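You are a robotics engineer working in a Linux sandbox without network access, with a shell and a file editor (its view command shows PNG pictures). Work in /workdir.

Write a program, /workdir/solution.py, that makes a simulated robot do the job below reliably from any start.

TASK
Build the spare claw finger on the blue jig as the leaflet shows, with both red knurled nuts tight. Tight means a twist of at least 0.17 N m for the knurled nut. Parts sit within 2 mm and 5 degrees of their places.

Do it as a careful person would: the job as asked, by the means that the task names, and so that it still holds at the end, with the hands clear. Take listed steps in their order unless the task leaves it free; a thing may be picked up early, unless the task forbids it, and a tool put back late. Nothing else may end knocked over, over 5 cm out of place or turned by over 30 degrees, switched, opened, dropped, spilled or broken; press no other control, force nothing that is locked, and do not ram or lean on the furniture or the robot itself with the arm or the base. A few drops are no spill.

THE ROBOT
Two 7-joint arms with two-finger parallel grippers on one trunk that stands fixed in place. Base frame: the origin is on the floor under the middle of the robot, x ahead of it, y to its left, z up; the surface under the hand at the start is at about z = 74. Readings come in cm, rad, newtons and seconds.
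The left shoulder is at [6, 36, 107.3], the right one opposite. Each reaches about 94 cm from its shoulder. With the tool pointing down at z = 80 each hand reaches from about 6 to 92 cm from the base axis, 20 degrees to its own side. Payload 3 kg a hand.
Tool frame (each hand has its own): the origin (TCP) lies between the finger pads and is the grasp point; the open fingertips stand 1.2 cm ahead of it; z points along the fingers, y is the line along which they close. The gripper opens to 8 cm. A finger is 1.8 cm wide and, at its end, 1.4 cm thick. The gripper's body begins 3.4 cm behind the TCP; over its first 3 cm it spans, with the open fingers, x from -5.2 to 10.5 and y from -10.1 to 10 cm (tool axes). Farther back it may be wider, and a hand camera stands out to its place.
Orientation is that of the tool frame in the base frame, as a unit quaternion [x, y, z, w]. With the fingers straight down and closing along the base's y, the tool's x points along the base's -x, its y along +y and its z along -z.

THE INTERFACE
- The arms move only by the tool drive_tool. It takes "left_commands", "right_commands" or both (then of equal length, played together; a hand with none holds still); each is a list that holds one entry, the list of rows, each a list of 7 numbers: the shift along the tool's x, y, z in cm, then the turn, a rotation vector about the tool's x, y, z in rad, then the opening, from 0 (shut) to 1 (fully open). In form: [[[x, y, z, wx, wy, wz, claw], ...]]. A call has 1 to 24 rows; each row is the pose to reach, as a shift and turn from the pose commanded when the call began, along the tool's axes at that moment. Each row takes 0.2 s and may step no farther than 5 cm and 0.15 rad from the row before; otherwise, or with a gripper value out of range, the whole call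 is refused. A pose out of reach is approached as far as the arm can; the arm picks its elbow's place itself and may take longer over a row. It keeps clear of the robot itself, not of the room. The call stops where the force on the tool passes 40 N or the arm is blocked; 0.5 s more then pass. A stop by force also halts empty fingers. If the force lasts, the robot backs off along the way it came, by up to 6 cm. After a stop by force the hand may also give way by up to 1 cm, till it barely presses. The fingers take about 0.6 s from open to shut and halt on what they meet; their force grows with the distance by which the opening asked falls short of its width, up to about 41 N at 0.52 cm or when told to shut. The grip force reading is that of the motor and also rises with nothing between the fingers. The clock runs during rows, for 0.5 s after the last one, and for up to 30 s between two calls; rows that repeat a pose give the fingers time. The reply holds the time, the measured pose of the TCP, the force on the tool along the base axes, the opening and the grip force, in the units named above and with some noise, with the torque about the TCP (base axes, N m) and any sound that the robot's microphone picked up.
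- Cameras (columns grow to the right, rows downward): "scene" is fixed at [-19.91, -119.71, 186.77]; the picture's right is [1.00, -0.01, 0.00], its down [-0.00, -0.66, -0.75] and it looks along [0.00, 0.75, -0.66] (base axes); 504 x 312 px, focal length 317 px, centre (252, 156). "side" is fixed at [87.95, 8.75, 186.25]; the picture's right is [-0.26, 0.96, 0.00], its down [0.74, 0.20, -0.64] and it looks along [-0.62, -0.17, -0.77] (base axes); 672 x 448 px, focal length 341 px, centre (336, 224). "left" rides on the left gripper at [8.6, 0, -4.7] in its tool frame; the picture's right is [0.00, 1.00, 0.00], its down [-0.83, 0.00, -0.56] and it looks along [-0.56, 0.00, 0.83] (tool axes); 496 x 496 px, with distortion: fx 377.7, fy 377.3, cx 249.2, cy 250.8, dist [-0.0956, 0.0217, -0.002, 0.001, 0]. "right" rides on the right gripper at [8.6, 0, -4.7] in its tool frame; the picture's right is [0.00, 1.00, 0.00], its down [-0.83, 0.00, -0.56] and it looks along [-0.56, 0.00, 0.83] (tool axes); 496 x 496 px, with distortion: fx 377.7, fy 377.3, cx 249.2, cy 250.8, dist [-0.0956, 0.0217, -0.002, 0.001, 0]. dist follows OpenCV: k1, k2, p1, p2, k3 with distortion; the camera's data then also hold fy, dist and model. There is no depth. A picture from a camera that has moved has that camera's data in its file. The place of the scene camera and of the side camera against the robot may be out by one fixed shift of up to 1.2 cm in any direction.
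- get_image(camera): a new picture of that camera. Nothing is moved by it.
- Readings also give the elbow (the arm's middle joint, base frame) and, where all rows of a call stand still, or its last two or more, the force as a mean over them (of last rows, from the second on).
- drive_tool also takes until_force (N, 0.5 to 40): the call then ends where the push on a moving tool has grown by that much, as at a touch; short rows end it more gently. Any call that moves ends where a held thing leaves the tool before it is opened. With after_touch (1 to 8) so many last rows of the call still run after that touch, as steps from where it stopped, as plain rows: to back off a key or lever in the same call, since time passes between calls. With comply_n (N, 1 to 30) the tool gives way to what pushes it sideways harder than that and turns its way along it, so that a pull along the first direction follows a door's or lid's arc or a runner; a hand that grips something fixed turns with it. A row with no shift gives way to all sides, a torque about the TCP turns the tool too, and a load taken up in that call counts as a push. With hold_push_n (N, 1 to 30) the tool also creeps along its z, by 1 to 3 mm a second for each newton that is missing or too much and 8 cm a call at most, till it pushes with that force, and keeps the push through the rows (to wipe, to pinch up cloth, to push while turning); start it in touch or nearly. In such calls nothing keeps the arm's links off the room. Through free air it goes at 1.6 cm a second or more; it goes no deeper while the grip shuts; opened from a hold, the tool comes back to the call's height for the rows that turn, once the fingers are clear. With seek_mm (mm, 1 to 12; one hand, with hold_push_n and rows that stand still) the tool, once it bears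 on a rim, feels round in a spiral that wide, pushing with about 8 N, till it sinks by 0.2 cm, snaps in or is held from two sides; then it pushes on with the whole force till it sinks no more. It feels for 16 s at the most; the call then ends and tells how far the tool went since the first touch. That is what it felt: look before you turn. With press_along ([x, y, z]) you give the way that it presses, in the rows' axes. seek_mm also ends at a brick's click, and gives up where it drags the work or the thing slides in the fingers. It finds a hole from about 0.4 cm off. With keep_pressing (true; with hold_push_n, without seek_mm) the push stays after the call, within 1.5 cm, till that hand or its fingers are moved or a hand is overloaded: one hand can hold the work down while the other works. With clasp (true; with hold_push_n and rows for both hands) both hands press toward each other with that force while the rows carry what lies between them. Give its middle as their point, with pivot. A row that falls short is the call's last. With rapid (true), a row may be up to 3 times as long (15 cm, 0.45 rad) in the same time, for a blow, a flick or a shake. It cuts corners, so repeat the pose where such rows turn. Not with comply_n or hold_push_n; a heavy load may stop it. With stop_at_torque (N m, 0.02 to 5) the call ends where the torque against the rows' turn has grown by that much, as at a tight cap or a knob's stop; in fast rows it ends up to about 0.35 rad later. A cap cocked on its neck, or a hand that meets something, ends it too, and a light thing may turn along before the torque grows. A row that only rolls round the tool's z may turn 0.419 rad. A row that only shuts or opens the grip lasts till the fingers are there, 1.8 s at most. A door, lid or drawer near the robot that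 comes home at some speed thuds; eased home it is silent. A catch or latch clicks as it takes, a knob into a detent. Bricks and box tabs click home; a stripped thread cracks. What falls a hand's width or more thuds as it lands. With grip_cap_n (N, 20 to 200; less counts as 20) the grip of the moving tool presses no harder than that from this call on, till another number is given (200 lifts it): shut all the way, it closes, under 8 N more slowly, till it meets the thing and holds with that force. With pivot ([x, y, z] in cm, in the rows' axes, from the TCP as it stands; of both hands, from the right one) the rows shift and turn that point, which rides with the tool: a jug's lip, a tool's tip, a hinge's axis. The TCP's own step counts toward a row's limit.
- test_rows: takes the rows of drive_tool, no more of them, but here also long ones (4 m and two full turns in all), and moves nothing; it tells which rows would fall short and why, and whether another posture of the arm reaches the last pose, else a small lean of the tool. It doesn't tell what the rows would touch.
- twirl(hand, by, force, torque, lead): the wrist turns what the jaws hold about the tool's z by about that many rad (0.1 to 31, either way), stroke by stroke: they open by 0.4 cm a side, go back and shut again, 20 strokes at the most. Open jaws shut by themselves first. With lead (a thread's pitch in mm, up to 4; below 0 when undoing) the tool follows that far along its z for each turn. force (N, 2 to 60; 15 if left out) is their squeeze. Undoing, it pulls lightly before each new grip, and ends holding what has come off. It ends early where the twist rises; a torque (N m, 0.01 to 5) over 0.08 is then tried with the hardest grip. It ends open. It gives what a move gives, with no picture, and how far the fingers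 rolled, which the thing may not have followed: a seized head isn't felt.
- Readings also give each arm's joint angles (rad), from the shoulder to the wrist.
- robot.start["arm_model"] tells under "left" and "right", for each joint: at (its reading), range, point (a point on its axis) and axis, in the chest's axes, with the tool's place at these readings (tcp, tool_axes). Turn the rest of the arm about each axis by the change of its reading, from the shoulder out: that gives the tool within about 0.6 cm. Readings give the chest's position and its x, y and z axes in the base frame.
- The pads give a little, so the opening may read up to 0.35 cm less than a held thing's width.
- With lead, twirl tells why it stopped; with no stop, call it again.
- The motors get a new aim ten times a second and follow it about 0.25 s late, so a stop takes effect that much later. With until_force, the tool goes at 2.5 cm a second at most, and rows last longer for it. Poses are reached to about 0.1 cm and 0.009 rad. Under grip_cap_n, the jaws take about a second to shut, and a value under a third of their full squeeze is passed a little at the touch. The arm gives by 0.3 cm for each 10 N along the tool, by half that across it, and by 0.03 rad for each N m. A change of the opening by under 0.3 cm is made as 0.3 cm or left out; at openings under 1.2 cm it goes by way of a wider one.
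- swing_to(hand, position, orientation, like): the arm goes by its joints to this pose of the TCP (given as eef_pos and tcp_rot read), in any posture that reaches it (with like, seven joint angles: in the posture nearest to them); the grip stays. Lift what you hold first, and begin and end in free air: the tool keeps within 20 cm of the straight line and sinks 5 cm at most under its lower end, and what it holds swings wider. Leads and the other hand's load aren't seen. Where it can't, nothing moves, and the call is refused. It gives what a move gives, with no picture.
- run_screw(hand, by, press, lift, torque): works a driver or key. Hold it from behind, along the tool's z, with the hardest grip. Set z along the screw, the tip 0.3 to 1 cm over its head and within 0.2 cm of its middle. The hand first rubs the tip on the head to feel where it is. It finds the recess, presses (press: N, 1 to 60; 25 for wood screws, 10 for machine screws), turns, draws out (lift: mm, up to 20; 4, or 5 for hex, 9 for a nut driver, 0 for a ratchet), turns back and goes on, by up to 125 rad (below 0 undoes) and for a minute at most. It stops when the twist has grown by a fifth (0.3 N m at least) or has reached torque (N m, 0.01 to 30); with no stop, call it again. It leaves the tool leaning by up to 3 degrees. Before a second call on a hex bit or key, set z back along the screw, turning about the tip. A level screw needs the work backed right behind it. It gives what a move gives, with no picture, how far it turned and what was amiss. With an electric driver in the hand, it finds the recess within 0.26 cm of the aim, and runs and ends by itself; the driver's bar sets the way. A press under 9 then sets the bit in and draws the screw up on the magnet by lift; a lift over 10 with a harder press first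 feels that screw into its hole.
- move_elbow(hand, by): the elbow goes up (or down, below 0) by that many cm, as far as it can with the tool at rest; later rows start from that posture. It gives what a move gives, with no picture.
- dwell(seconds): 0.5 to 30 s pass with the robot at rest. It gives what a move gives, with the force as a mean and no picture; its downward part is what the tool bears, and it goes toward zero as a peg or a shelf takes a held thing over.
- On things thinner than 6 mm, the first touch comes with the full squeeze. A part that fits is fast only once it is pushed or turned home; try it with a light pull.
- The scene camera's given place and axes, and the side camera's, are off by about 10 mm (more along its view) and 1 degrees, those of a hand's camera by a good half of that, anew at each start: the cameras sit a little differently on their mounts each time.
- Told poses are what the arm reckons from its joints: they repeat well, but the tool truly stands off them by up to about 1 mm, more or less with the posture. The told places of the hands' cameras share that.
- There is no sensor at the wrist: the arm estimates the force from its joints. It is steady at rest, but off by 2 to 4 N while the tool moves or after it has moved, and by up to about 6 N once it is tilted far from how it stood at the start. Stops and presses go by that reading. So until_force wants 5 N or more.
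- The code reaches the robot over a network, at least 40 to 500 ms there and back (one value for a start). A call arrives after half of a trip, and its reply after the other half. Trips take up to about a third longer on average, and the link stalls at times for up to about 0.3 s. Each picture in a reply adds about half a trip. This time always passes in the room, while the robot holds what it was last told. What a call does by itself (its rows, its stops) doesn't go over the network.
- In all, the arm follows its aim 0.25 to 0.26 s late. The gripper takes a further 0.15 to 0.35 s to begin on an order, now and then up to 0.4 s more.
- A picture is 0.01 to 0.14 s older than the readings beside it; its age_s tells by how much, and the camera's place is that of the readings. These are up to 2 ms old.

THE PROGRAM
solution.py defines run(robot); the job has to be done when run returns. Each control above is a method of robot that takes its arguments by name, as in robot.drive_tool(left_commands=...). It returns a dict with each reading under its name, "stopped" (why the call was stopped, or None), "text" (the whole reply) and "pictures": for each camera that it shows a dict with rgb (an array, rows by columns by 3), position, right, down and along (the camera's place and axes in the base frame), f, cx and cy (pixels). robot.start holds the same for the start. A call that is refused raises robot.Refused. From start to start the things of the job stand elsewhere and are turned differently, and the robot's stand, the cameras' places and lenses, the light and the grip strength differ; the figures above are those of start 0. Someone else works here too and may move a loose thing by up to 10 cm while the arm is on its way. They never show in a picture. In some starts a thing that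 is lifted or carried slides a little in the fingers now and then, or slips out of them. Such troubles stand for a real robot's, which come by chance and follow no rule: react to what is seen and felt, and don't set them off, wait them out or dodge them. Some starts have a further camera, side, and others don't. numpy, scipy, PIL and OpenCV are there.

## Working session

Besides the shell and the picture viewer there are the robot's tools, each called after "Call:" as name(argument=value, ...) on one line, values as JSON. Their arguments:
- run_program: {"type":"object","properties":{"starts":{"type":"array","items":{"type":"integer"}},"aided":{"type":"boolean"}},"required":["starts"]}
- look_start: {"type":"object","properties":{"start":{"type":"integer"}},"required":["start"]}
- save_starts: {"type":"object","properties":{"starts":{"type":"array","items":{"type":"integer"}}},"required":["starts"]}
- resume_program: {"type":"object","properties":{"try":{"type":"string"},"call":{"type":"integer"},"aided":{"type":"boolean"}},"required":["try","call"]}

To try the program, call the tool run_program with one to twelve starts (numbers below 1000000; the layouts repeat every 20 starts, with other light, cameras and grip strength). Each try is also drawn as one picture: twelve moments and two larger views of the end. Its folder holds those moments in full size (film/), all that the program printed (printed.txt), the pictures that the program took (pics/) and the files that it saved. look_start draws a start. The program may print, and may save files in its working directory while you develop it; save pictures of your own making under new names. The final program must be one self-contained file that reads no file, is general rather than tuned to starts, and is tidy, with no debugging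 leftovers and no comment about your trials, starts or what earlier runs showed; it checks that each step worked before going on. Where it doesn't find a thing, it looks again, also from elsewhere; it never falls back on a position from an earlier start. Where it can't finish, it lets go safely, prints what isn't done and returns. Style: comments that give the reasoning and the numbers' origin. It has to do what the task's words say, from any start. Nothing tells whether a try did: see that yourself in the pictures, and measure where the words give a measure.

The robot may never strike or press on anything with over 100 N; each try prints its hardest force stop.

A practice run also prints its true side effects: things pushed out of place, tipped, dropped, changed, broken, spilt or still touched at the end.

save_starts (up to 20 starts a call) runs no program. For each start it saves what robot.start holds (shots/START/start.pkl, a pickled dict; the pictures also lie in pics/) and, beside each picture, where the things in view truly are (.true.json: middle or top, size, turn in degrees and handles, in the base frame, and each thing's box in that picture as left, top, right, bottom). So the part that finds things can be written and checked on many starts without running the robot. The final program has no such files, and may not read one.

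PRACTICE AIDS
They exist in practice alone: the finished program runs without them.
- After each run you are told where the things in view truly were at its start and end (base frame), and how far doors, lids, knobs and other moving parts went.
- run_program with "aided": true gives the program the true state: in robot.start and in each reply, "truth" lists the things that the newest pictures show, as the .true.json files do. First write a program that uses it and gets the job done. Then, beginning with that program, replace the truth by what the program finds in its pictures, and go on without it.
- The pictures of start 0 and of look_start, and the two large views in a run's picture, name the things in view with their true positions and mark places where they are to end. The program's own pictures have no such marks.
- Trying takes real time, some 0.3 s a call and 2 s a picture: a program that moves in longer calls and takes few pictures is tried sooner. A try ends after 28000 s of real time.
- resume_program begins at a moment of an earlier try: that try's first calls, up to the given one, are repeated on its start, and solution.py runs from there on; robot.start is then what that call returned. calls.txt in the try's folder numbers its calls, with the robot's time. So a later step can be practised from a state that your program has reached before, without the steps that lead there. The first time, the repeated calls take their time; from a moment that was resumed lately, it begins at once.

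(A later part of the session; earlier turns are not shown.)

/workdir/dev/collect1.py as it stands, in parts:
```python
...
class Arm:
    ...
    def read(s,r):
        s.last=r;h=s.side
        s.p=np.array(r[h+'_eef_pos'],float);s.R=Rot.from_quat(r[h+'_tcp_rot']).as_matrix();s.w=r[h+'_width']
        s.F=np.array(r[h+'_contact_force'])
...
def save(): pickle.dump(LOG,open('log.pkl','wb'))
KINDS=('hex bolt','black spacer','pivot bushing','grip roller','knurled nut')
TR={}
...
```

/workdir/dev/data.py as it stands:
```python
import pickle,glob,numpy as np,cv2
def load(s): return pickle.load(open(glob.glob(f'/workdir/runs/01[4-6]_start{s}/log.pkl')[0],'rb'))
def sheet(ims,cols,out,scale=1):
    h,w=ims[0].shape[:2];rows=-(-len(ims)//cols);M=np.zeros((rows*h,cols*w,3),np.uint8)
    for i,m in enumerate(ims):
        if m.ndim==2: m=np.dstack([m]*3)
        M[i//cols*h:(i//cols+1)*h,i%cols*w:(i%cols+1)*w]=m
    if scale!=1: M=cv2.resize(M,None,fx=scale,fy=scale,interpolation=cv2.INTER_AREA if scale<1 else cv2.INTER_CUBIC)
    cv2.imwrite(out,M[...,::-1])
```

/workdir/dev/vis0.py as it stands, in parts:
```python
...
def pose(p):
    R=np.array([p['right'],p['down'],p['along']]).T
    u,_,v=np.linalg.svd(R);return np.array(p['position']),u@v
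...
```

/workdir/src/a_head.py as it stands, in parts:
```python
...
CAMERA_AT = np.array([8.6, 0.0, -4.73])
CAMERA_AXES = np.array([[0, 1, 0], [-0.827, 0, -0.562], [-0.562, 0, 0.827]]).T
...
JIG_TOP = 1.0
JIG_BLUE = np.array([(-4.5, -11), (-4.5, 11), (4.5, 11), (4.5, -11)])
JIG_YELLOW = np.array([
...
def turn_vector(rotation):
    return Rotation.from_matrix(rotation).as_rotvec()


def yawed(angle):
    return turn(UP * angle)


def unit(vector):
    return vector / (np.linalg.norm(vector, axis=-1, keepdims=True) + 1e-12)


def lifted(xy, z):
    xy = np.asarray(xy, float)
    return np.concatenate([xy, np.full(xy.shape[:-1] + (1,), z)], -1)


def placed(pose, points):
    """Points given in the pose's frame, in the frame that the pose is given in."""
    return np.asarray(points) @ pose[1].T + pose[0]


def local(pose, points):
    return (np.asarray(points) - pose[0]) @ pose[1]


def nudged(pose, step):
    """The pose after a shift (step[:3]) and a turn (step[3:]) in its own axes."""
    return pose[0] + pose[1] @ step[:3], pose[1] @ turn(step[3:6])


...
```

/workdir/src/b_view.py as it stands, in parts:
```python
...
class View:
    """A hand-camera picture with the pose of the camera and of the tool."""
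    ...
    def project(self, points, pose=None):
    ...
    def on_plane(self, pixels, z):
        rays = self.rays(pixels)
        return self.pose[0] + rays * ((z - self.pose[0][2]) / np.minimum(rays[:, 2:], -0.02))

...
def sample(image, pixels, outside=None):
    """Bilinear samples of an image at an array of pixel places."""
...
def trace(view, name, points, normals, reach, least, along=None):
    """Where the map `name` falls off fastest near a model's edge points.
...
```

View /workdir/pics/a.png

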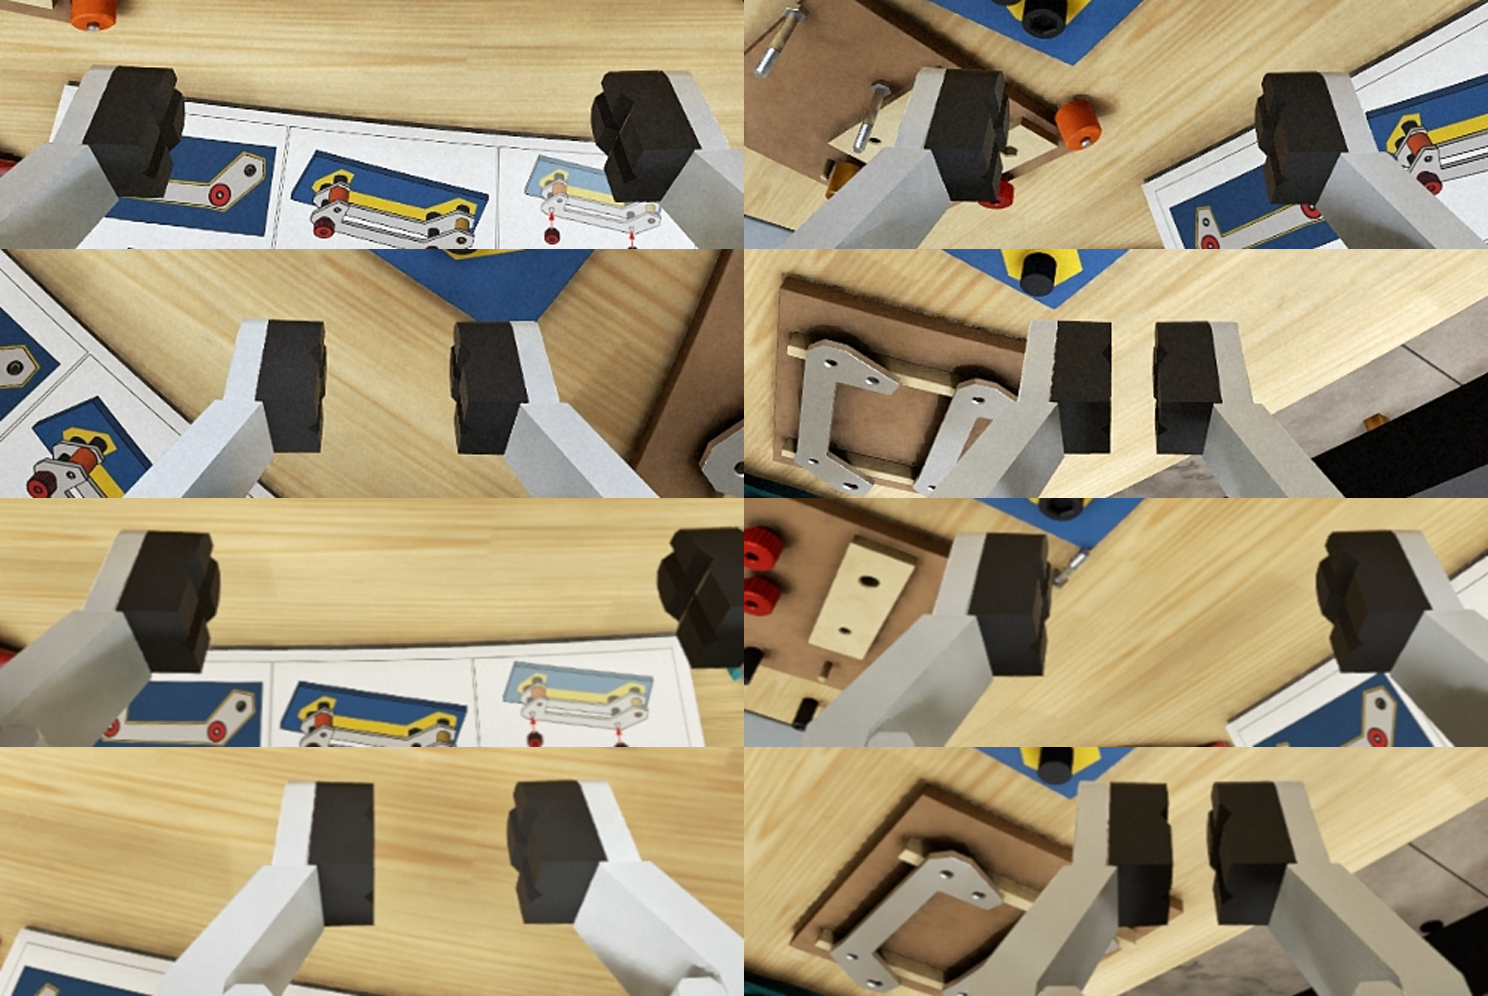

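```bash
cd /workdir/src; cat > c_maps.py <<'EOF'


def finger_pieces(opening):
    """Corners of the convex pieces of both fingers in the tool frame.

    The pad is 1.8 wide, 1.4 thick at its end and rounded there; behind it the
    finger slants outward to the gripper's body.
    """
    tip = [(0.5, 0, 1.4, 1.2), (0.9, 0, 1.4, 0.8), (0.9, 0, 1.6, -0.7)]
    shank = [(0.95, 0.9, 1.8, -0.7), (1.05, 1.3, 2.7, -3.0), (1.05, 1.3, 2.7, -3.6)]
    return [np.array([(sx * x, side * (opening / 2 + y), z)
                      for x, inner, outer, z in piece for y in (inner, outer) for sx in (-1, 1)])
            for side in (-1, 1) for piece in (tip, shank)]


def clear_map(view, margin=3):
    """1 where the picture shows the room, 0 at its border and on the own fingers."""
    clear = np.zeros(view.rgb.shape[:2], np.uint8)
    clear[3:-3, 3:-3] = 1
    for piece in finger_pieces(view.opening):
        hull = cv2.convexHull(view.project(placed(view.tool, piece)).round().astype(np.int32))
        cv2.fillConvexPoly(clear, hull, 0)
        cv2.polylines(clear, [hull], True, 0, 2 * margin)
    return clear


def blue_map(view):
    red, _, blue = view.rgb.transpose(2, 0, 1)
    return blue - red


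def yellow_map(view):
    red, green, blue = view.rgb.transpose(2, 0, 1)
    return (red + green) / 2 - blue


def jig_map(view):
    """+1 on the jig's blue, -1 on its yellow, 0 elsewhere."""
    red, green, blue = cv2.blur(view.rgb, (3, 3)).transpose(2, 0, 1) + 4
    return 1.0 * ((blue > 1.3 * red) & (blue > 1.1 * green)) - ((blue < 0.4 * green) & (green > 0.7 * red))


MAPS = {"clear": clear_map, "blue": blue_map, "yellow": yellow_map, "jig": jig_map}
EOF
cat > d_jig.py <<'EOF'


# ---------------------------------------------------------------------------
# Flat things: a search over the whole plane, then a fit to their edges
# ---------------------------------------------------------------------------
def from_above(views, name, middle, half, z, cell):
    """The mean of a map over the views, on a level square at height z; rows run along x."""
    ticks = np.arange(-half, half + cell / 2, cell)
    grid = lifted(np.stack(np.meshgrid(ticks, ticks, indexing="ij"), -1) + middle[:2], z)
    total, count = 0, 1e-3
    for view in views:
        pixels = view.project(grid)
        seen = sample(view["clear"], pixels, 0) * (local(view.pose, grid)[..., 2] > 1)
        total, count = total + seen * sample(view[name], pixels), count + seen
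    return (total / count).astype(np.float32), grid


def match(plan, grid, layers, yaws, count=1):
    """The best level poses of a pattern of (polygon, value) layers in a plan.

    Returns (score, pose) pairs; the score is 1 where the plan equals the pattern.
    """
    cell = grid[1, 0, 0] - grid[0, 0, 0]
    half = int(max(np.linalg.norm(polygon, axis=1).max() for polygon, _ in layers) / cell) + 2
    scores = []
    for yaw in yaws:
        pattern = np.zeros((2 * half + 1,) * 2, np.float32)
        for polygon, value in layers:
            corners = (polygon @ yawed(yaw)[:2, :2].T / cell + half)[:, ::-1]
            cv2.fillPoly(pattern, [(corners * 16).round().astype(np.int32)], value, shift=4)
        scores.append(cv2.filter2D(plan, -1, pattern / (pattern ** 2).sum(), borderType=cv2.BORDER_CONSTANT))
    scores, found = np.array(scores), []
    for _ in range(count):
        k, i, j = np.unravel_index(scores.argmax(), scores.shape)
        found.append((float(scores[k, i, j]), (grid[i, j].copy(), yawed(yaws[k]))))
        scores[:, np.linalg.norm(grid - grid[i, j], axis=-1) < 3.5] = -1
    return found


def find_jig(view, middle, half, yaws):
    """The jig's rough pose from one picture, or None."""
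    plan, grid = from_above([view], "jig", middle, half, TABLE + JIG_TOP, 0.4)
    score, (at, axes) = match(plan, grid, [(JIG_BLUE, 1), (JIG_YELLOW, -1)], yaws)[0]
    return (at - UP * JIG_TOP, axes) if score > 0.5 else None


def jig_edges(view, jig, reach, covered=False):
    """The jig's edges in a picture: (points in the jig's frame, pixels, normals in the picture).

    Of the blue slab only the upper edges that face away are sharp outlines.
    `covered` leaves out the yellow outline, for when a plate lies over it.
    """
    eye = local(jig, view.pose[0])
    points, normals = rim(JIG_BLUE, JIG_TOP)
    away = ((eye - points) * normals).sum(1) < -0.5
    outlines = [("blue", points[away], normals[away])]
    if not covered:
        points, normals = rim(JIG_YELLOW, JIG_TOP)
        free = np.ones(len(points), bool)
        for height in np.linspace(0, POST_TOP - JIG_TOP, 5):
            passing = points + (eye - points) * height / (eye[2] - JIG_TOP)
            for post in (*SOCKETS, ROLLER_POST, BUSHING_POST):
                free &= np.linalg.norm(passing[:, :2] - post, axis=1) > 1.2
        outlines.append(("yellow", points[free], normals[free]))
    found = []
    for name, points, normals in outlines:
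        ok, pixels, across = trace(view, name, placed(jig, points), normals @ jig[1].T, reach, 8)
        found.append((points[ok], pixels[ok], across[ok]))
    return [np.concatenate(column) for column in zip(*found)]


def edge_gaps(view, camera, thing, edges):
    points, pixels, across = edges
    return ((view.project(placed(thing, points), camera) - pixels) * across).sum(1)


def solve(gaps, spread, scale=0.3):
    """The step that closes the gaps (pixels) best, each number held to its expected spread."""
    spread = np.asarray(spread, float)

    def residuals(x):
        r = gaps(x * spread) / scale
        return np.r_[np.sign(r) * np.sqrt(np.log1p(r * r)), x]  # far outliers barely count

    return least_squares(residuals, np.zeros(len(spread)), max_nfev=15).x * spread


def calibrate(views, jig):
    """The true mount of a hand camera and the jig's pose, from pictures of the jig.

    Each picture is first fitted alone. The mount and the jig then have to
    explain all fits, each up to the arm's own error of 0.5 mm and 1.5 mrad.
    """
    fits = []
    for view in views:
        seen = find_jig(view, jig[0], 14, [turn_vector(jig[1])[2] + d for d in (-0.04, 0, 0.04)])
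        if seen is None:
            continue
        for reach in (14, 8, 4, 2):
            edges = jig_edges(view, seen, reach)
            seen = nudged(seen, solve(lambda x: edge_gaps(view, view.pose, nudged(seen, x), edges),
                                      [1, 1, 1, 0.02, 0.02, 0.02], reach / 6))
        if np.sum(abs(edge_gaps(view, view.pose, seen, edges)) < 0.7) > 80:
            fits.append((view, seen, edges))
    if len(fits) < 3:
        return None

    def gaps(x):
        thing = nudged(jig, x[6:12])
        return np.concatenate([edge_gaps(view, nudged(nudged(view.told, x[:6]), own), thing, edges)
                               for (view, _, edges), own in zip(fits, x[12:].reshape(-1, 6))])

    spread = np.r_[[0.7] * 3, [0.012] * 3, 2, 2, 0.05, 0.001, 0.001, 0.05, ([0.04] * 3 + [0.0012] * 3) * len(fits)]
    x = np.zeros(len(spread))
    for scale in (100, 0.6):
        x = x + solve(lambda step: gaps(x + step) * (100 if scale > 1 else 1), spread, scale * (100 if scale > 1 else 1))
    return x[:6], nudged(jig, x[6:12]), x, gaps(x)
EOF
cat > ../dev/build.sh <<'EOF'
#!/bin/bash
cat /workdir/src/[a-z]_*.py > /workdir/dev/sol.py
EOF
chmod +x ../dev/build.sh; ../dev/build.sh; cd ../dev; cat > tcal.py <<'EOF'
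from sol import *
from data import *
import time
np.set_printoptions(suppress=True,linewidth=200,precision=3)
out={}
for s in range(20,40):
    D=load(s);J=np.array([t for t in D[0]['start']['truth'] if t['name']=='finger jig'][0]['centre']);J[2]=74
    for side in('left','right'):
        t0=time.time()
        V=[View(d['pic'],np.zeros(6),d['read'][side+'_width']) for d in D[1:] if d['tag']=='cal' and d['side']==side]
        jig=find_jig(V[0],J+[3,2,0],20,np.arange(0,2*np.pi,.07))
        jig=(jig[0],yawed(turn_vector(jig[1])[2]))
        r=calibrate(V,jig)
        if r is None: print(s,side,'FAIL');continue
        m,jg,x,g=r;out[s,side]=(m,jg)
        print(s,side[0],m[:3],m[3:]*1000,jg[0]-J,turn_vector(jg[1])*1000,'own',x[12:].reshape(-1,2,3).std((0,2)),len(g),'%.2f %.1fs'%(np.median(abs(g)),time.time()-t0))
pickle.dump(out,open('cal.pkl','wb'))
EOF
python tcal.py
```

```text
20 l [-0.478  0.274  0.443] [ -7.501   3.535 -13.284] [ 0.06   0.04  -0.002] [-1.038  0.666 14.462] own [0.013 0.001] 1148 0.21 0.7s
20 r [-0.546 -0.122 -0.623] [-26.847  -0.091  12.864] [ 0.052  0.021 -0.006] [  1.458   0.432 -13.559] own [0.021 0.001] 1151 0.24 0.5s
21 l [ 0.333 -0.798  0.59 ] [-17.432   1.295 -16.591] [-0.036  0.024  0.007] [-0.923  1.033 15.037] own [0.012 0.001] 1136 0.22 0.5s
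21 r [-0.152 -0.392 -0.885] [-10.911  -8.411   9.41 ] [ 0.032 -0.07  -0.002] [  1.082   0.432 -18.228] own [0.023 0.001] 1047 0.23 0.5s
22 l [-0.892 -0.211  0.471] [ -9.273   4.192 -19.281] [0.037 0.069 0.003] [-0.709  0.3   16.67 ] own [0.022 0.001] 1143 0.21 0.5s
22 r [ 0.105 -0.038 -0.576] [-9.801 -4.885 16.577] [-0.009 -0.055 -0.006] [  0.901  -0.057 -11.735] own [0.019 0.001] 1085 0.21 0.5s
23 l [-0.117 -0.254  0.913] [ -1.743  -3.615 -14.253] [ 0.019  0.005 -0.005] [-1.046  0.421 15.246] own [0.009 0.001] 1140 0.21 0.5s
23 r [ 0.734 -0.101 -0.752] [-0.246  0.701 19.571] [0.033 0.066 0.   ] [  0.842   0.484 -13.503] own [0.03  0.001] 1112 0.25 0.4s
24 l [-0.006  0.398 -0.824] [-13.042  10.229  -3.988] [-0.068  0.028 -0.012] [-0.173  0.838 12.657] own [0.019 0.001] 1134 0.20 0.5s
24 r [0.243 0.374 0.18 ] [-6.138  3.929  8.885] [-0.026 -0.11  -0.004] [  0.209   0.472 -11.685] own [0.027 0.001] 1144 0.21 0.5s
25 l [ 0.154 -0.411  0.666] [ -9.582   4.483 -19.482] [-0.092  0.132  0.009] [-0.664  1.503 14.255] own [0.015 0.001] 1140 0.22 0.8s
25 r [ 0.603 -0.161 -0.383] [-9.312 -0.152 16.027] [-0.053 -0.035  0.002] [  1.268   0.457 -11.398] own [0.018 0.001] 1053 0.21 0.8s
26 l [-0.137 -0.251  0.693] [ -9.649   4.674 -10.284] [-0.056 -0.008  0.002] [-0.886  1.147 15.167] own [0.011 0.001] 1143 0.21 0.8s
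26 r [ 0.249 -0.604 -0.294] [-8.299 -2.572 13.081] [-0.035 -0.01   0.004] [  1.526   0.726 -16.088] own [0.022 0.001] 1116 0.24 0.8s
27 l [-0.096 -0.171 -1.798] [ -9.685  -2.963 -18.696] [ 0.007  0.023 -0.001] [-0.888  0.754 13.248] own [0.017 0.001] 1120 0.21 0.8s
27 r [ 0.288  0.241 -0.204] [-4.717  1.756 12.479] [ 0.019  0.002 -0.005] [  1.251   0.276 -18.281] own [0.016 0.001] 1070 0.23 0.7s
28 l [-0.231 -0.707  0.772] [ -0.43   -2.799 -22.427] [ 0.002 -0.037  0.006] [-0.685  1.105 13.887] own [0.022 0.001] 1132 0.22 0.7s
28 r [ 0.355 -1.002  0.269] [-2.497  3.56  14.488] [0.009 0.016 0.016] [  1.829   0.129 -19.462] own [0.031 0.001] 1045 0.25 0.8s
29 l [-0.176 -0.356 -0.263] [ -8.547  15.887 -10.61 ] [-0.026  0.063 -0.002] [-0.301  0.762 14.985] own [0.02  0.001] 1115 0.21 0.8s
29 r [0.825 0.519 0.722] [-12.35   -4.333  31.46 ] [-0.024  0.019 -0.002] [  1.576   0.517 -12.919] own [0.022 0.001] 1071 0.22 0.8s
30 l [ 0.332 -0.007 -1.153] [ -6.642   4.708 -12.882] [ 0.025  0.047 -0.019] [-1.     0.439 12.732] own [0.018 0.001] 1147 0.21 0.7s
30 r [0.738 0.471 0.675] [-10.799  -1.319  16.831] [-0.013 -0.002  0.002] [  1.319   0.202 -16.496] own [0.025 0.001] 1070 0.23 0.9s
31 l [0.51  0.571 0.218] [-14.755   1.972 -18.789] [-0.049 -0.033  0.01 ] [ 0.067  1.224 11.883] own [0.015 0.001] 1133 0.21 0.8s
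31 r [-1.06   0.573 -0.205] [-6.792 -8.925 17.155] [-0.038  0.039  0.006] [  1.706   0.83  -15.321] own [0.022 0.001] 1085 0.24 0.9s
32 l [-0.212  0.044  0.681] [-13.984   3.766 -16.767] [0.076 0.004 0.016] [1.37  0.075 6.263] own [0.034 0.001] 1148 0.21 1.1s
32 r [0.197 0.177 0.522] [-11.352  -2.447  26.884] [ 0.063 -0.003 -0.013] [  2.291   0.635 -15.341] own [0.029 0.001] 1148 0.24 0.7s
33 l [-0.428  0.051  0.316] [-13.204   5.455 -18.536] [ 0.019  0.059 -0.021] [-0.812  1.594 18.44 ] own [0.015 0.001] 1146 0.23 0.9s
33 r [-0.314 -0.194  0.356] [-2.721 -3.509 18.691] [ 0.005 -0.     0.001] [  0.893   0.754 -12.115] own [0.024 0.001] 1144 0.23 0.7s
34 l [-0.208  0.122 -0.791] [ -3.03   -0.85  -15.837] [-0.034  0.048 -0.009] [-0.534  0.95  14.853] own [0.019 0.001] 1148 0.19 0.7s
34 r [0.366 0.156 0.31 ] [ 5.2   -1.848 20.55 ] [-0.032  0.032 -0.007] [  1.533   0.74  -13.247] own [0.016 0.001] 1144 0.23 0.7s
35 l [-0.073 -0.498 -0.796] [-11.99   -2.417 -16.133] [-0.024 -0.007  0.   ] [-0.313  1.115 18.427] own [0.018 0.001] 1118 0.22 0.9s
35 r [ 0.081 -0.505  1.004] [-7.459  1.97  22.204] [-0.009 -0.001  0.009] [  1.561   0.379 -16.44 ] own [0.017 0.001] 1060 0.23 0.7s
36 l [-0.79  -0.41  -0.343] [-13.88    2.158 -16.79 ] [ 0.046 -0.049 -0.002] [-1.043  0.701 16.184] own [0.02  0.001] 1110 0.23 0.8s
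36 r [ 0.059 -0.478 -0.633] [-3.637  4.705 14.228] [-0.013  0.015  0.002] [  1.369   0.33  -13.741] own [0.019 0.001] 1119 0.24 0.6s
37 l [-0.284 -1.262 -0.201] [ -2.912   3.17  -14.382] [-0.013 -0.047  0.003] [-1.606  1.193 15.604] own [0.016 0.001] 1067 0.23 0.5s
37 r [ 0.573 -0.194  0.541] [-4.889 -8.902 10.947] [ 0.028 -0.018 -0.015] [  0.725   1.019 -13.666] own [0.025 0.001] 1142 0.23 0.6s
38 l [-0.526  0.02   0.478] [-17.114   9.849 -14.734] [0.031 0.037 0.007] [-0.415  1.055 13.672] own [0.019 0.001] 1148 0.21 0.5s
38 r [-0.128  0.173 -0.934] [-2.407 -4.965 16.955] [-0.041  0.046 -0.026] [  1.945   0.621 -13.473] own [0.019 0.001] 1143 0.23 0.5s
39 l [ 0.207  0.231 -1.351] [-17.395   8.646  -8.464] [ 0.106  0.055 -0.003] [-0.659  0.472 13.064] own [0.018 0.001] 1137 0.20 0.7s
39 r [ 0.277 -0.313  0.756] [-2.76  -1.379 10.786] [0.057 0.064 0.011] [  1.509  -0.381 -12.463] own [0.02  0.001] 1081 0.22 0.7s
```

```bash
cd /workdir/dev; cat > bigba.py <<'EOF'
from sol import *
import sol
from data import *
np.set_printoptions(suppress=True,linewidth=200,precision=3)
cal=pickle.load(open('cal.pkl','rb'));OBS=[]
for s in range(20,40):
    D=load(s);J=np.array([t for t in D[0]['start']['truth'] if t['name']=='finger jig'][0]['centre']);J[2]=74
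    for d in D[1:]:
        side=d['side'];v=View(d['pic'],cal[s,side][0],d['read'][side+'_width'])
        seen=(J,np.eye(3))
        if sample(v['clear'],v.project(placed(seen,rim(JIG_YELLOW,1)[0])),0).mean()<.35: continue
        for reach in (12,6,3,2):
            e=jig_edges(v,seen,reach)
            if len(e[0])<60: break
            seen=nudged(seen,solve(lambda x: edge_gaps(v,v.pose,nudged(seen,x),e),[.5,.5,.5,.01,.01,.01],reach/6))
        else:
            g=edge_gaps(v,v.pose,seen,e);ok=abs(g)<1.2
            if ok.mean()>.85:
                v.rgb=None;v.maps={};OBS.append((s,side,d['tag'],v,J,[a[ok] for a in e]))
print(len(OBS));pickle.dump(OBS,open('obs.pkl','wb'))
EOF
python bigba.py; cat > bigba2.py <<'EOF'
from sol import *
import pickle,sys
np.set_printoptions(suppress=True,linewidth=200,precision=3)
OBS=pickle.load(open('obs.pkl','rb'));cal=pickle.load(open('cal.pkl','rb'))
PERCAM=float(sys.argv[1]);SHK=float(sys.argv[2])
polys=[JIG_YELLOW,JIG_BLUE]
A=np.vstack(polys);B=np.vstack([np.roll(p,-1,0) for p in polys]);L=np.linalg.norm(B-A,axis=1);T=(B-A)/L[:,None];N=np.c_[-T[:,1],T[:,0]]
cams=sorted(cal);NG=8+32+3;NC=6+4+2+1
def prep(e):
    P=e[0][:,:2];d=P[:,None]-A;s=(d*T).sum(2);n=abs((d*N).sum(2))+10*((s<0)|(s>L));k=n.argmin(1);return k,s[np.arange(len(k)),k]/L[k]
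PR=[prep(o[5]) for o in OBS]
def res(i,g,c,w):
    s,side,tag,v,J,e=OBS[i];k,t=PR[i]
    off=g[8:40].reshape(16,2);P=e[0].copy();P[:,:2]+=N[k]*(off[k,0]*(1-t)+off[k,1]*t)[:,None];P[:,2]+=np.where(k<12,g[40],g[41])
    v.focal=np.array([377.7,377.3])*(1+g[0]+c[6])*[1,1+g[1]];v.centre=np.array([249.2,250.8])+g[2:4]+c[7:9];v.dist=np.array([-0.0956,0.0217,-0.002,0.001,0])+np.r_[g[4:8],0]+[c[9],0,0,0,0]
    return edge_gaps(v,nudged(nudged(v.told,c[:6]),w),(J+[c[10],c[11],0],np.eye(3)),(P,e[1],e[2]))+np.where(k<12,c[12],g[42])
sg=np.r_[np.array([.02,.01,5,5,.03,.03,.003,.003])*SHK,[.03]*32,.03,.03,.3]
sc=np.r_[[.7]*3,[.015]*3,np.array([.01,3,3,.01])*PERCAM,.04,.04,.3];sw=np.r_[[.03]*3,[.001]*3]
S=np.r_[sg,np.tile(sc,40),np.tile(sw,len(OBS))];X=np.zeros(len(S))
for j,cn in enumerate(cams): X[NG+j*NC:NG+j*NC+6]=cal[cn][0]
for it in range(4):
    H=np.eye(len(X));b=-X/S;tot=[]
    for i,o in enumerate(OBS):
        j=cams.index(o[:2]);idx=np.r_[:NG,NG+j*NC:NG+(j+1)*NC,NG+40*NC+6*i:NG+40*NC+6*i+6];x=X[idx]
        f=lambda x:res(i,x[:NG],x[NG:NG+NC],x[NG+NC:]);r=f(x);Jm=np.stack([(f(x+np.eye(len(x))[q]*S[idx[q]]*1e-3)-r)/1e-3 for q in range(len(x))],1)
        w=1/.5**2/(1+(r/.4)**2) if it else np.ones(len(r))*4
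        H[np.ix_(idx,idx)]+=Jm.T@(Jm*w[:,None]);b[idx]-=Jm.T@(r*w);tot.append(r)
    X+=np.linalg.solve(H,b)*S;print(it,np.median(abs(np.concatenate(tot))))
sd=np.sqrt(np.diag(np.linalg.inv(H)))*S
print('K',X[:8]*[100,100,1,1,1,1,100,100],sd[:8]*[100,100,1,1,1,1,100,100]);print('poly',X[8:40].reshape(16,2).T,X[40:43])
C=X[NG:NG+40*NC].reshape(40,NC);sC=sd[NG:NG+40*NC].reshape(40,NC);k=np.array([1,1,1,1e3,1e3,1e3,100,1,1,1,1,1,1])
for n,m in(('L',C[::2]),('R',C[1::2])): print(n,'mean',m.mean(0)*k,'\n  std',m.std(0)*k)
print('formal',sC.mean(0)*k);W=X[NG+40*NC:].reshape(-1,6);print('own',W.std(0)*k[:6])
pickle.dump((cams,C,X[:NG]),open('big.pkl','wb'))
EOF
python bigba2.py 1e-4 1e-4; python bigba2.py 1e-4 1;python bigba2.py 1 1
```

```text
344
0 1.479597304376369
1 0.05565950180032973
2 0.053728468935143325
3 0.05369382270739738
K [ 0. -0. -0. -0.  0.  0.  0.  0.] [0. 0. 0. 0. 0. 0. 0. 0.]
poly [[ 0.009  0.017  0.013  0.008  0.015  0.018  0.005  0.001  0.001 -0.004 -0.003 -0.001 -0.011 -0.    -0.016 -0.026]
 [ 0.013  0.019  0.018  0.006  0.014  0.014  0.012  0.003  0.002 -0.01  -0.008  0.003 -0.014 -0.002 -0.016 -0.019]] [ 0.064 -0.05  -0.068]
L mean [-0.085 -0.024  0.    -3.279  0.293 -0.262  0.    -0.    -0.    -0.    -0.007  0.016  0.113] 
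  std [0.338 0.427 0.791 5.27  5.195 4.63  0.    0.    0.    0.    0.04  0.036 0.022]
R mean [ 0.101  0.106  0.052  0.783  1.727  1.478  0.    -0.    -0.     0.    -0.002 -0.005  0.1  ] 
  std [0.448 0.401 0.6   6.273 4.283 6.234 0.    0.    0.    0.    0.03  0.034 0.029]
formal [0.021 0.02  0.018 0.633 0.688 0.487 0.    0.    0.    0.    0.015 0.016 0.022]
own [0.012 0.013 0.014 0.554 0.456 0.455]
0 1.479597304376369
1 0.055245256331896905
2 0.053003113036842076
3 0.052921859104394176
K [-0.127 -0.078 -0.299 -0.235 -0.001  0.003 -0.     0.002] [0.054 0.016 0.161 0.194 0.001 0.001 0.012 0.01 ]
poly [[ 0.008  0.017  0.012  0.008  0.014  0.015  0.003  0.    -0.001 -0.006 -0.007 -0.005 -0.017 -0.005 -0.021 -0.032]
 [ 0.012  0.02   0.017  0.006  0.012  0.011  0.011  0.002  0.001 -0.012 -0.012  0.    -0.018 -0.007 -0.019 -0.025]] [ 0.07  -0.042 -0.038]
L mean [-0.093 -0.011  0.038 -2.262 -0.176 -0.244 -0.     0.     0.    -0.    -0.007  0.013  0.117] 
  std [0.338 0.427 0.79  5.254 5.237 4.62  0.    0.    0.    0.    0.04  0.036 0.022]
R mean [ 0.095  0.117  0.084  1.763  1.322  1.529  0.    -0.    -0.     0.    -0.002 -0.001  0.108] 
  std [0.448 0.402 0.599 6.258 4.269 6.235 0.    0.    0.    0.    0.03  0.033 0.028]
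formal [0.021 0.021 0.021 0.78  0.794 0.489 0.    0.    0.    0.    0.015 0.016 0.022]
own [0.012 0.013 0.014 0.538 0.442 0.475]
0 1.479597304376369
1 0.05481715446464554
2 0.052401857779011025
3 0.0523858066972152
K [-0.131 -0.072 -0.273 -0.264 -0.001  0.003  0.    -0.005] [0.167 0.016 0.499 0.512 0.002 0.001 0.012 0.01 ]
poly [[ 0.009  0.018  0.012  0.008  0.014  0.016  0.004  0.    -0.    -0.007 -0.007 -0.005 -0.017 -0.004 -0.021 -0.032]
 [ 0.012  0.021  0.018  0.006  0.013  0.012  0.011  0.002  0.001 -0.012 -0.012 -0.    -0.018 -0.006 -0.018 -0.026]] [ 0.069 -0.044 -0.042]
L mean [-0.087 -0.01   0.044 -2.156 -0.003 -0.291 -0.002  0.13   0.02  -0.001 -0.007  0.014  0.115] 
  std [0.338 0.423 0.762 5.411 5.08  4.604 0.198 0.336 0.574 0.001 0.04  0.036 0.023]
R mean [ 0.093  0.112  0.084  1.728  1.128  1.55   0.001 -0.135 -0.025  0.001 -0.002 -0.002  0.106] 
  std [0.448 0.399 0.615 6.234 4.336 6.237 0.186 0.271 0.444 0.001 0.03  0.034 0.03 ]
formal [0.025 0.027 0.065 2.099 1.554 0.526 0.314 0.864 0.997 0.002 0.016 0.016 0.023]
own [0.012 0.012 0.013 0.509 0.437 0.482]
```

```bash
cd /workdir/dev; python bigba2.py 1e-4 1e-4 >/dev/null; python - <<'EOF'
from sol import *
import pickle
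cams,C,g=pickle.load(open('big.pkl','rb'))
P=JIG_YELLOW;Q=np.roll(P,-1,0);T=unit(Q-P);N=np.c_[-T[:,1],T[:,0]];off=g[8:32].reshape(12,2)+.006
A=P+N*off[:,:1];B=Q+N*off[:,1:]
out=[]
for i in range(12):
    a,b,c,d=A[i-1],B[i-1],A[i],B[i];s=np.linalg.solve(np.c_[b-a,c-d],c-a);out.append(a+s[0]*(b-a))
print(np.round(out,3).tolist())
EOF
cd ../src; python - <<'EOF'
s=open('d_jig.py').read()
i=s.index('def solve(');j=s.index('def calibrate')
s=s[:i]+'''def solve(gaps, spread, scales):
    """The step that closes the gaps best, each of its numbers held to its expected spread.

    One Gauss-Newton round is made for each of `scales`; gaps far above it barely count.
    """
    spread = np.asarray(spread, float)
    x, one = np.zeros(len(spread)), np.eye(len(spread))
    for scale in scales:
        gap = gaps(x * spread)
        slope = np.stack([(gaps((x + 1e-3 * e) * spread) - gap) / 1e-3 for e in one])
        weighted = slope / (scale ** 2 + gap ** 2)
        x -= np.linalg.solve(weighted @ slope.T + one, weighted @ gap + x)
    return x * spread


'''+s[j:]
s=s.replace("[1, 1, 1, 0.02, 0.02, 0.02], reach / 6))","[1, 1, 1, 0.02, 0.02, 0.02], [reach / 2, reach / 6]))")
i=s.index('    spread = np.r_[[0.7]')
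s=s[:i]+'''    spread = np.r_[0.5, 0.5, 0.8, [0.006] * 3, 2, 2, 0.03, 0.0005, 0.0005, 0.05,
                   ([0.02] * 3 + [0.0007] * 3) * len(fits)]
    x = solve(gaps, spread, [20, 5, 1, 0.4, 0.4])
    return x[:6], nudged(jig, x[6:12]), x, gaps(x)
'''
s=s.replace("rim(JIG_BLUE, JIG_TOP)","rim(JIG_BLUE, JIG_TOP - 0.06)").replace("rim(JIG_YELLOW, JIG_TOP)","rim(JIG_YELLOW, JIG_TOP + 0.06)")
open('d_jig.py','w').write(s)
EOF
```

```text
[[-3.33, -7.293], [-2.956, -5.584], [0.192, -5.584], [0.007, 4.307], [-3.63, 7.527], [-3.176, 10.0], [-1.124, 10.234], [2.62, 6.495], [2.406, 4.416], [2.41, -8.271], [1.497, -9.414], [0.141, -9.412]]
```

```bash
cd /workdir/src; python - <<'EOF'
s=open('a_head.py').read()
i=s.index('JIG_BLUE =');j=s.index('POST_TOP')
s=s[:i]+'''JIG_BLUE = np.array([(-4.485, -10.98), (-4.485, 10.98), (4.485, 10.98), (4.485, -10.98)])
JIG_YELLOW = np.array([
    (-3.33, -7.293), (-2.956, -5.584), (0.192, -5.584), (0.007, 4.307),
    (-3.63, 7.527), (-3.176, 10.0), (-1.124, 10.234), (2.62, 6.495),
    (2.406, 4.416), (2.41, -8.271), (1.497, -9.414), (0.141, -9.412)])
'''+s[j:]
open('a_head.py','w').write(s)
EOF
../dev/build.sh; cd ../dev; cat > tcal.py <<'EOF'
from sol import *
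from data import *
import time,sys
np.set_printoptions(suppress=True,linewidth=200,precision=3)
out={};cams,C,_=pickle.load(open('big.pkl','rb'));E=[]
for s in range(20,40):
    D=load(s);J=np.array([t for t in D[0]['start']['truth'] if t['name']=='finger jig'][0]['centre']);J[2]=74
    for side in('left','right'):
        t0=time.time()
        V=[View(d['pic'],np.zeros(6),d['read'][side+'_width']) for d in D[1:] if d['tag'] in sys.argv[1:] and d['side']==side]
        jig=find_jig(V[0],J+[3,2,0],20,np.arange(0,2*np.pi,.07))
        jig=(jig[0],yawed(turn_vector(jig[1])[2]))
        r=calibrate(V,jig)
        if r is None: print(s,side,'FAIL');continue
        m,jg,x,g=r;out[s,side]=(m,jg);m0=C[cams.index((s,side))][:6]
        tcp=lambda m:local(nudged((CAMERA_AT,CAMERA_AXES),m),np.zeros(3))
        E.append(np.r_[CAMERA_AXES@(tcp(m)-tcp(m0)),(m-m0)[3:]*1e3,jg[0]-J,turn_vector(jg[1])[2]*1000,len(x)/6-2,np.median(abs(g)),time.time()-t0])
E=np.array(E)
for k in (0,1): print(E[k::2].mean(0),'\n',E[k::2].std(0))
EOF
python tcal.py cal; python tcal.py cal survey plates
```

```text
[ 0.001 -0.009 -0.013 -0.228 -0.705 -0.287 -0.008  0.023  0.001  0.453  4.     0.055  0.304] 
 [0.008 0.011 0.011 0.616 1.163 1.966 0.049 0.043 0.01  2.129 0.    0.005 0.066]
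[-0.011 -0.003 -0.021 -0.824 -0.829  1.762 -0.006 -0.003 -0.005 -1.847  4.     0.061  0.308] 
 [0.012 0.009 0.012 0.612 1.076 2.031 0.034 0.041 0.009 2.126 0.    0.005 0.056]
[ 0.001 -0.009 -0.013 -0.228 -0.705 -0.287 -0.008  0.023  0.001  0.453  4.     0.055  0.323] 
 [0.008 0.011 0.011 0.616 1.163 1.966 0.049 0.043 0.01  2.129 0.    0.005 0.065]
[-0.007  0.002 -0.017 -0.438  0.098  0.195 -0.006 -0.001 -0.005 -0.107  5.     0.066  0.389] 
 [0.009 0.008 0.01  0.434 0.496 0.817 0.034 0.042 0.009 0.918 0.    0.006 0.076]
```

```bash
cd /workdir/dev; cat >> data.py <<'EOF'
def views(s):
    import sol
    cams,C,_=pickle.load(open('/workdir/dev/big.pkl','rb'));D=load(s);out=[]
    for d in D[1:]:
        v=sol.View(d['pic'],C[cams.index((s,d['side']))][:6],d['read'][d['side']+'_width']);v.tag=d['tag'];v.truth=d['truth'];v.side=d['side'];out.append(v)
    J=np.array([t for t in D[0]['start']['truth'] if t['name']=='finger jig'][0]['centre']);J[2]=74
    return out,J
EOF
cat > col.py <<'EOF'
from sol import *
from data import *
cols={'knurled nut':(255,0,0),'grip roller':(255,140,0),'pivot bushing':(200,200,0),'black spacer':(0,0,0),'hex bolt':(0,0,255),'bg':(0,160,0)}
S={k:[] for k in cols};rng=np.random.default_rng(0);W=[]
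for s in range(20,40):
    V,J=views(s)
    for v in V:
        if not v.tag.startswith('close'): continue
        im=cv2.blur(v.rgb,(3,3));m=v['clear']>0
        g=v.on_plane(np.stack(np.meshgrid(np.arange(0,496,4),np.arange(0,496,4)),-1).reshape(-1,2),74.5);ok=(abs(g[:,0]-J[0]+4)<15)&(abs(g[:,1]-J[1]+27)<14)&m[::4,::4].ravel()
        for t in v.truth:
            if t['name'] in cols:
                P=np.array(t['centre']);ok&=np.linalg.norm(np.cross(unit(g-v.pose[0]),P-v.pose[0]),axis=1)>2.3
                if t['name'] in v.tag and np.linalg.norm(P-eval(v.tag[v.tag.index('['):]))<.3:
                    if t['name']=='hex bolt':
                        if t['tilt']>5: continue
                        q=P+[0,0,1.3]+rng.uniform(-1,1,(100,3))*[.12,.12,.4]
                    else: q=P+rng.uniform(-1,1,(100,3))*(.3 if 'spacer' in t['name'] else .45 if 'bush' in t['name'] else .6)
                    S[t['name']].append(sample(im,v.project(q)))
        b=im[::4,::4].reshape(-1,3)[ok];S['bg'].append(b[rng.integers(0,len(b),600)])
    W.append(np.median(np.vstack(S['bg'][-16:]),0))
print(np.round(W))
im=np.full((700,1400,3),255,np.uint8)
for k in ('bg','black spacer','knurled nut','grip roller','pivot bushing','hex bolt'):
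    X=np.vstack(S[k])+6;a=X[:,1]/X[:,0];b=X[:,2]/X[:,0]
    im[np.clip(699-b*550,0,699).astype(int),np.clip(a*550,0,699).astype(int)]=cols[k]
    im[np.clip(699-b*550,0,699).astype(int),700+np.clip(X[:,0]*2.6,0,699).astype(int)]=cols[k]
for q in np.arange(0,1.3,.1):
    cv2.putText(im,'%.1f'%q,(int(q*550),695),0,.35,(0,0,0));cv2.putText(im,'%.1f'%q,(0,int(699-q*550)),0,.35,(0,0,0));cv2.putText(im,'%d'%(q*200),(700+int(q*520),695),0,.35,(0,0,0))
cv2.imwrite('../pics/a.png',im[...,::-1])
EOF
python col.py | tr '\n' ' '
```

```text
[[149. 121.  81.]  [185. 160. 112.]  [156. 126.  80.]  [172. 147.  98.]  [178. 140.  95.]  [165. 134.  84.]  [176. 139.  88.]  [146. 116.  70.]  [149. 127.  87.]  [159. 126.  79.]  [145. 118.  84.]  [204. 172. 113.]  [154. 124.  82.]  [143. 117.  77.]  [162. 130.  80.]  [188. 153. 100.]  [159. 122.  76.]  [185. 149.  95.]  [151. 118.  80.]  [162. 130.  84.]] 
```

View /workdir/pics/a.png

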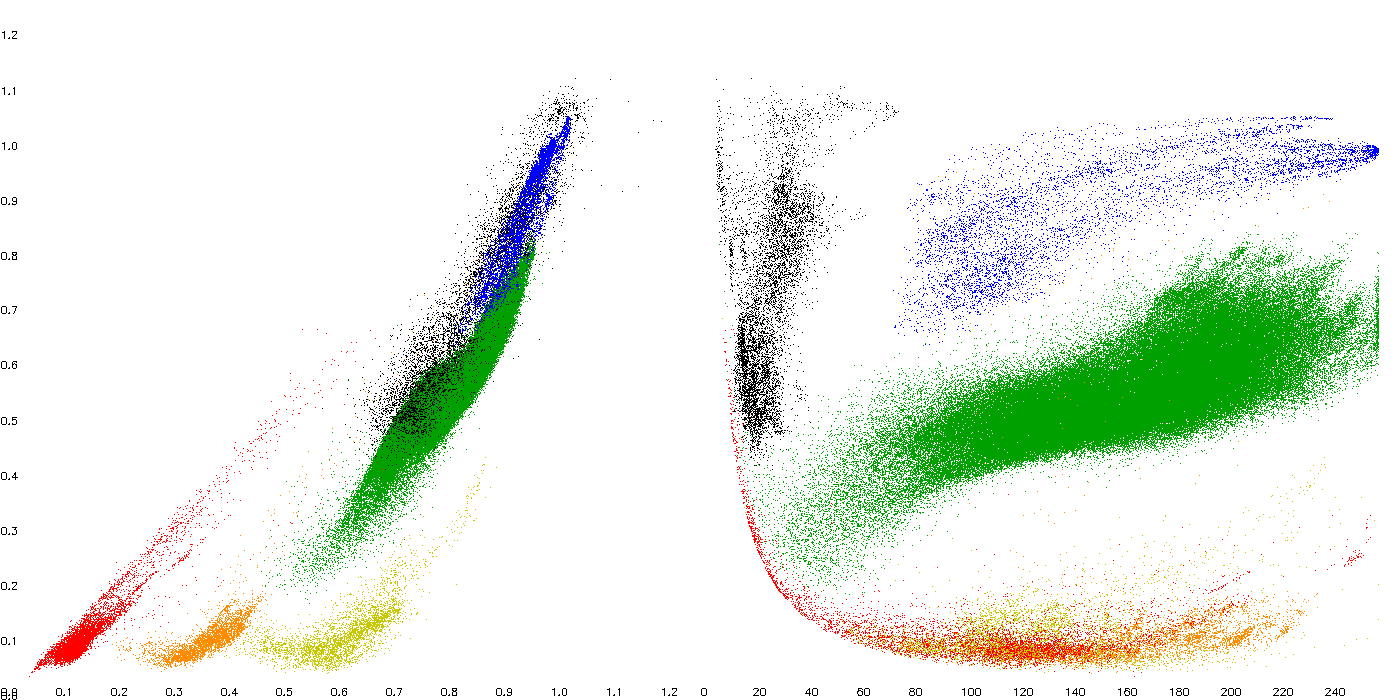

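```bash
cd /workdir/dev; cat > grey.py <<'EOF'
from sol import *
from data import *
import sys
def grey_map(view):
    red,green,blue=cv2.GaussianBlur(view.rgb,(0,0),.7).transpose(2,0,1)+6
    ratio=blue/red
    wood=(view['clear']>0)&(ratio>.25)&(ratio<.8)&(green>.6*red)&(red>50)
    r,q=red[wood][::7],ratio[wood][::7]
    line=np.polyfit(r,q,1)
    return ratio-np.polyval(line,red)
ims=[];mode=sys.argv[1]
for s in range(20,40):
    V,J=views(s)
    for v in V:
        if v.tag.startswith('close hex') if mode=='c' else v.tag=='survey':
          for t in v.truth:
            if t['name']!='hex bolt' or (mode=='c' and str(t['centre']) not in v.tag): continue
            if t['tilt']<5 and s%3: continue
            u=v.project(np.array(t['centre'])).round().astype(int);k=64 if mode=='c' else 32
            g=np.clip(grey_map(v)*500+60,0,255).astype(np.uint8)
            for im in (v.rgb.astype(np.uint8),np.dstack([g]*3)):
                im=cv2.copyMakeBorder(im,200,200,200,200,cv2.BORDER_CONSTANT)[u[1]+200-k:u[1]+200+k,u[0]+200-k:u[0]+200+k];ims.append(cv2.resize(im,(128,128)) if mode=='c' else cv2.resize(im,(96,96)))
sheet(ims,12 if mode=='c' else 16,'/workdir/pics/%s.png'%mode)
EOF
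python grey.py c; python grey.py s
```

```text
(no output)
```

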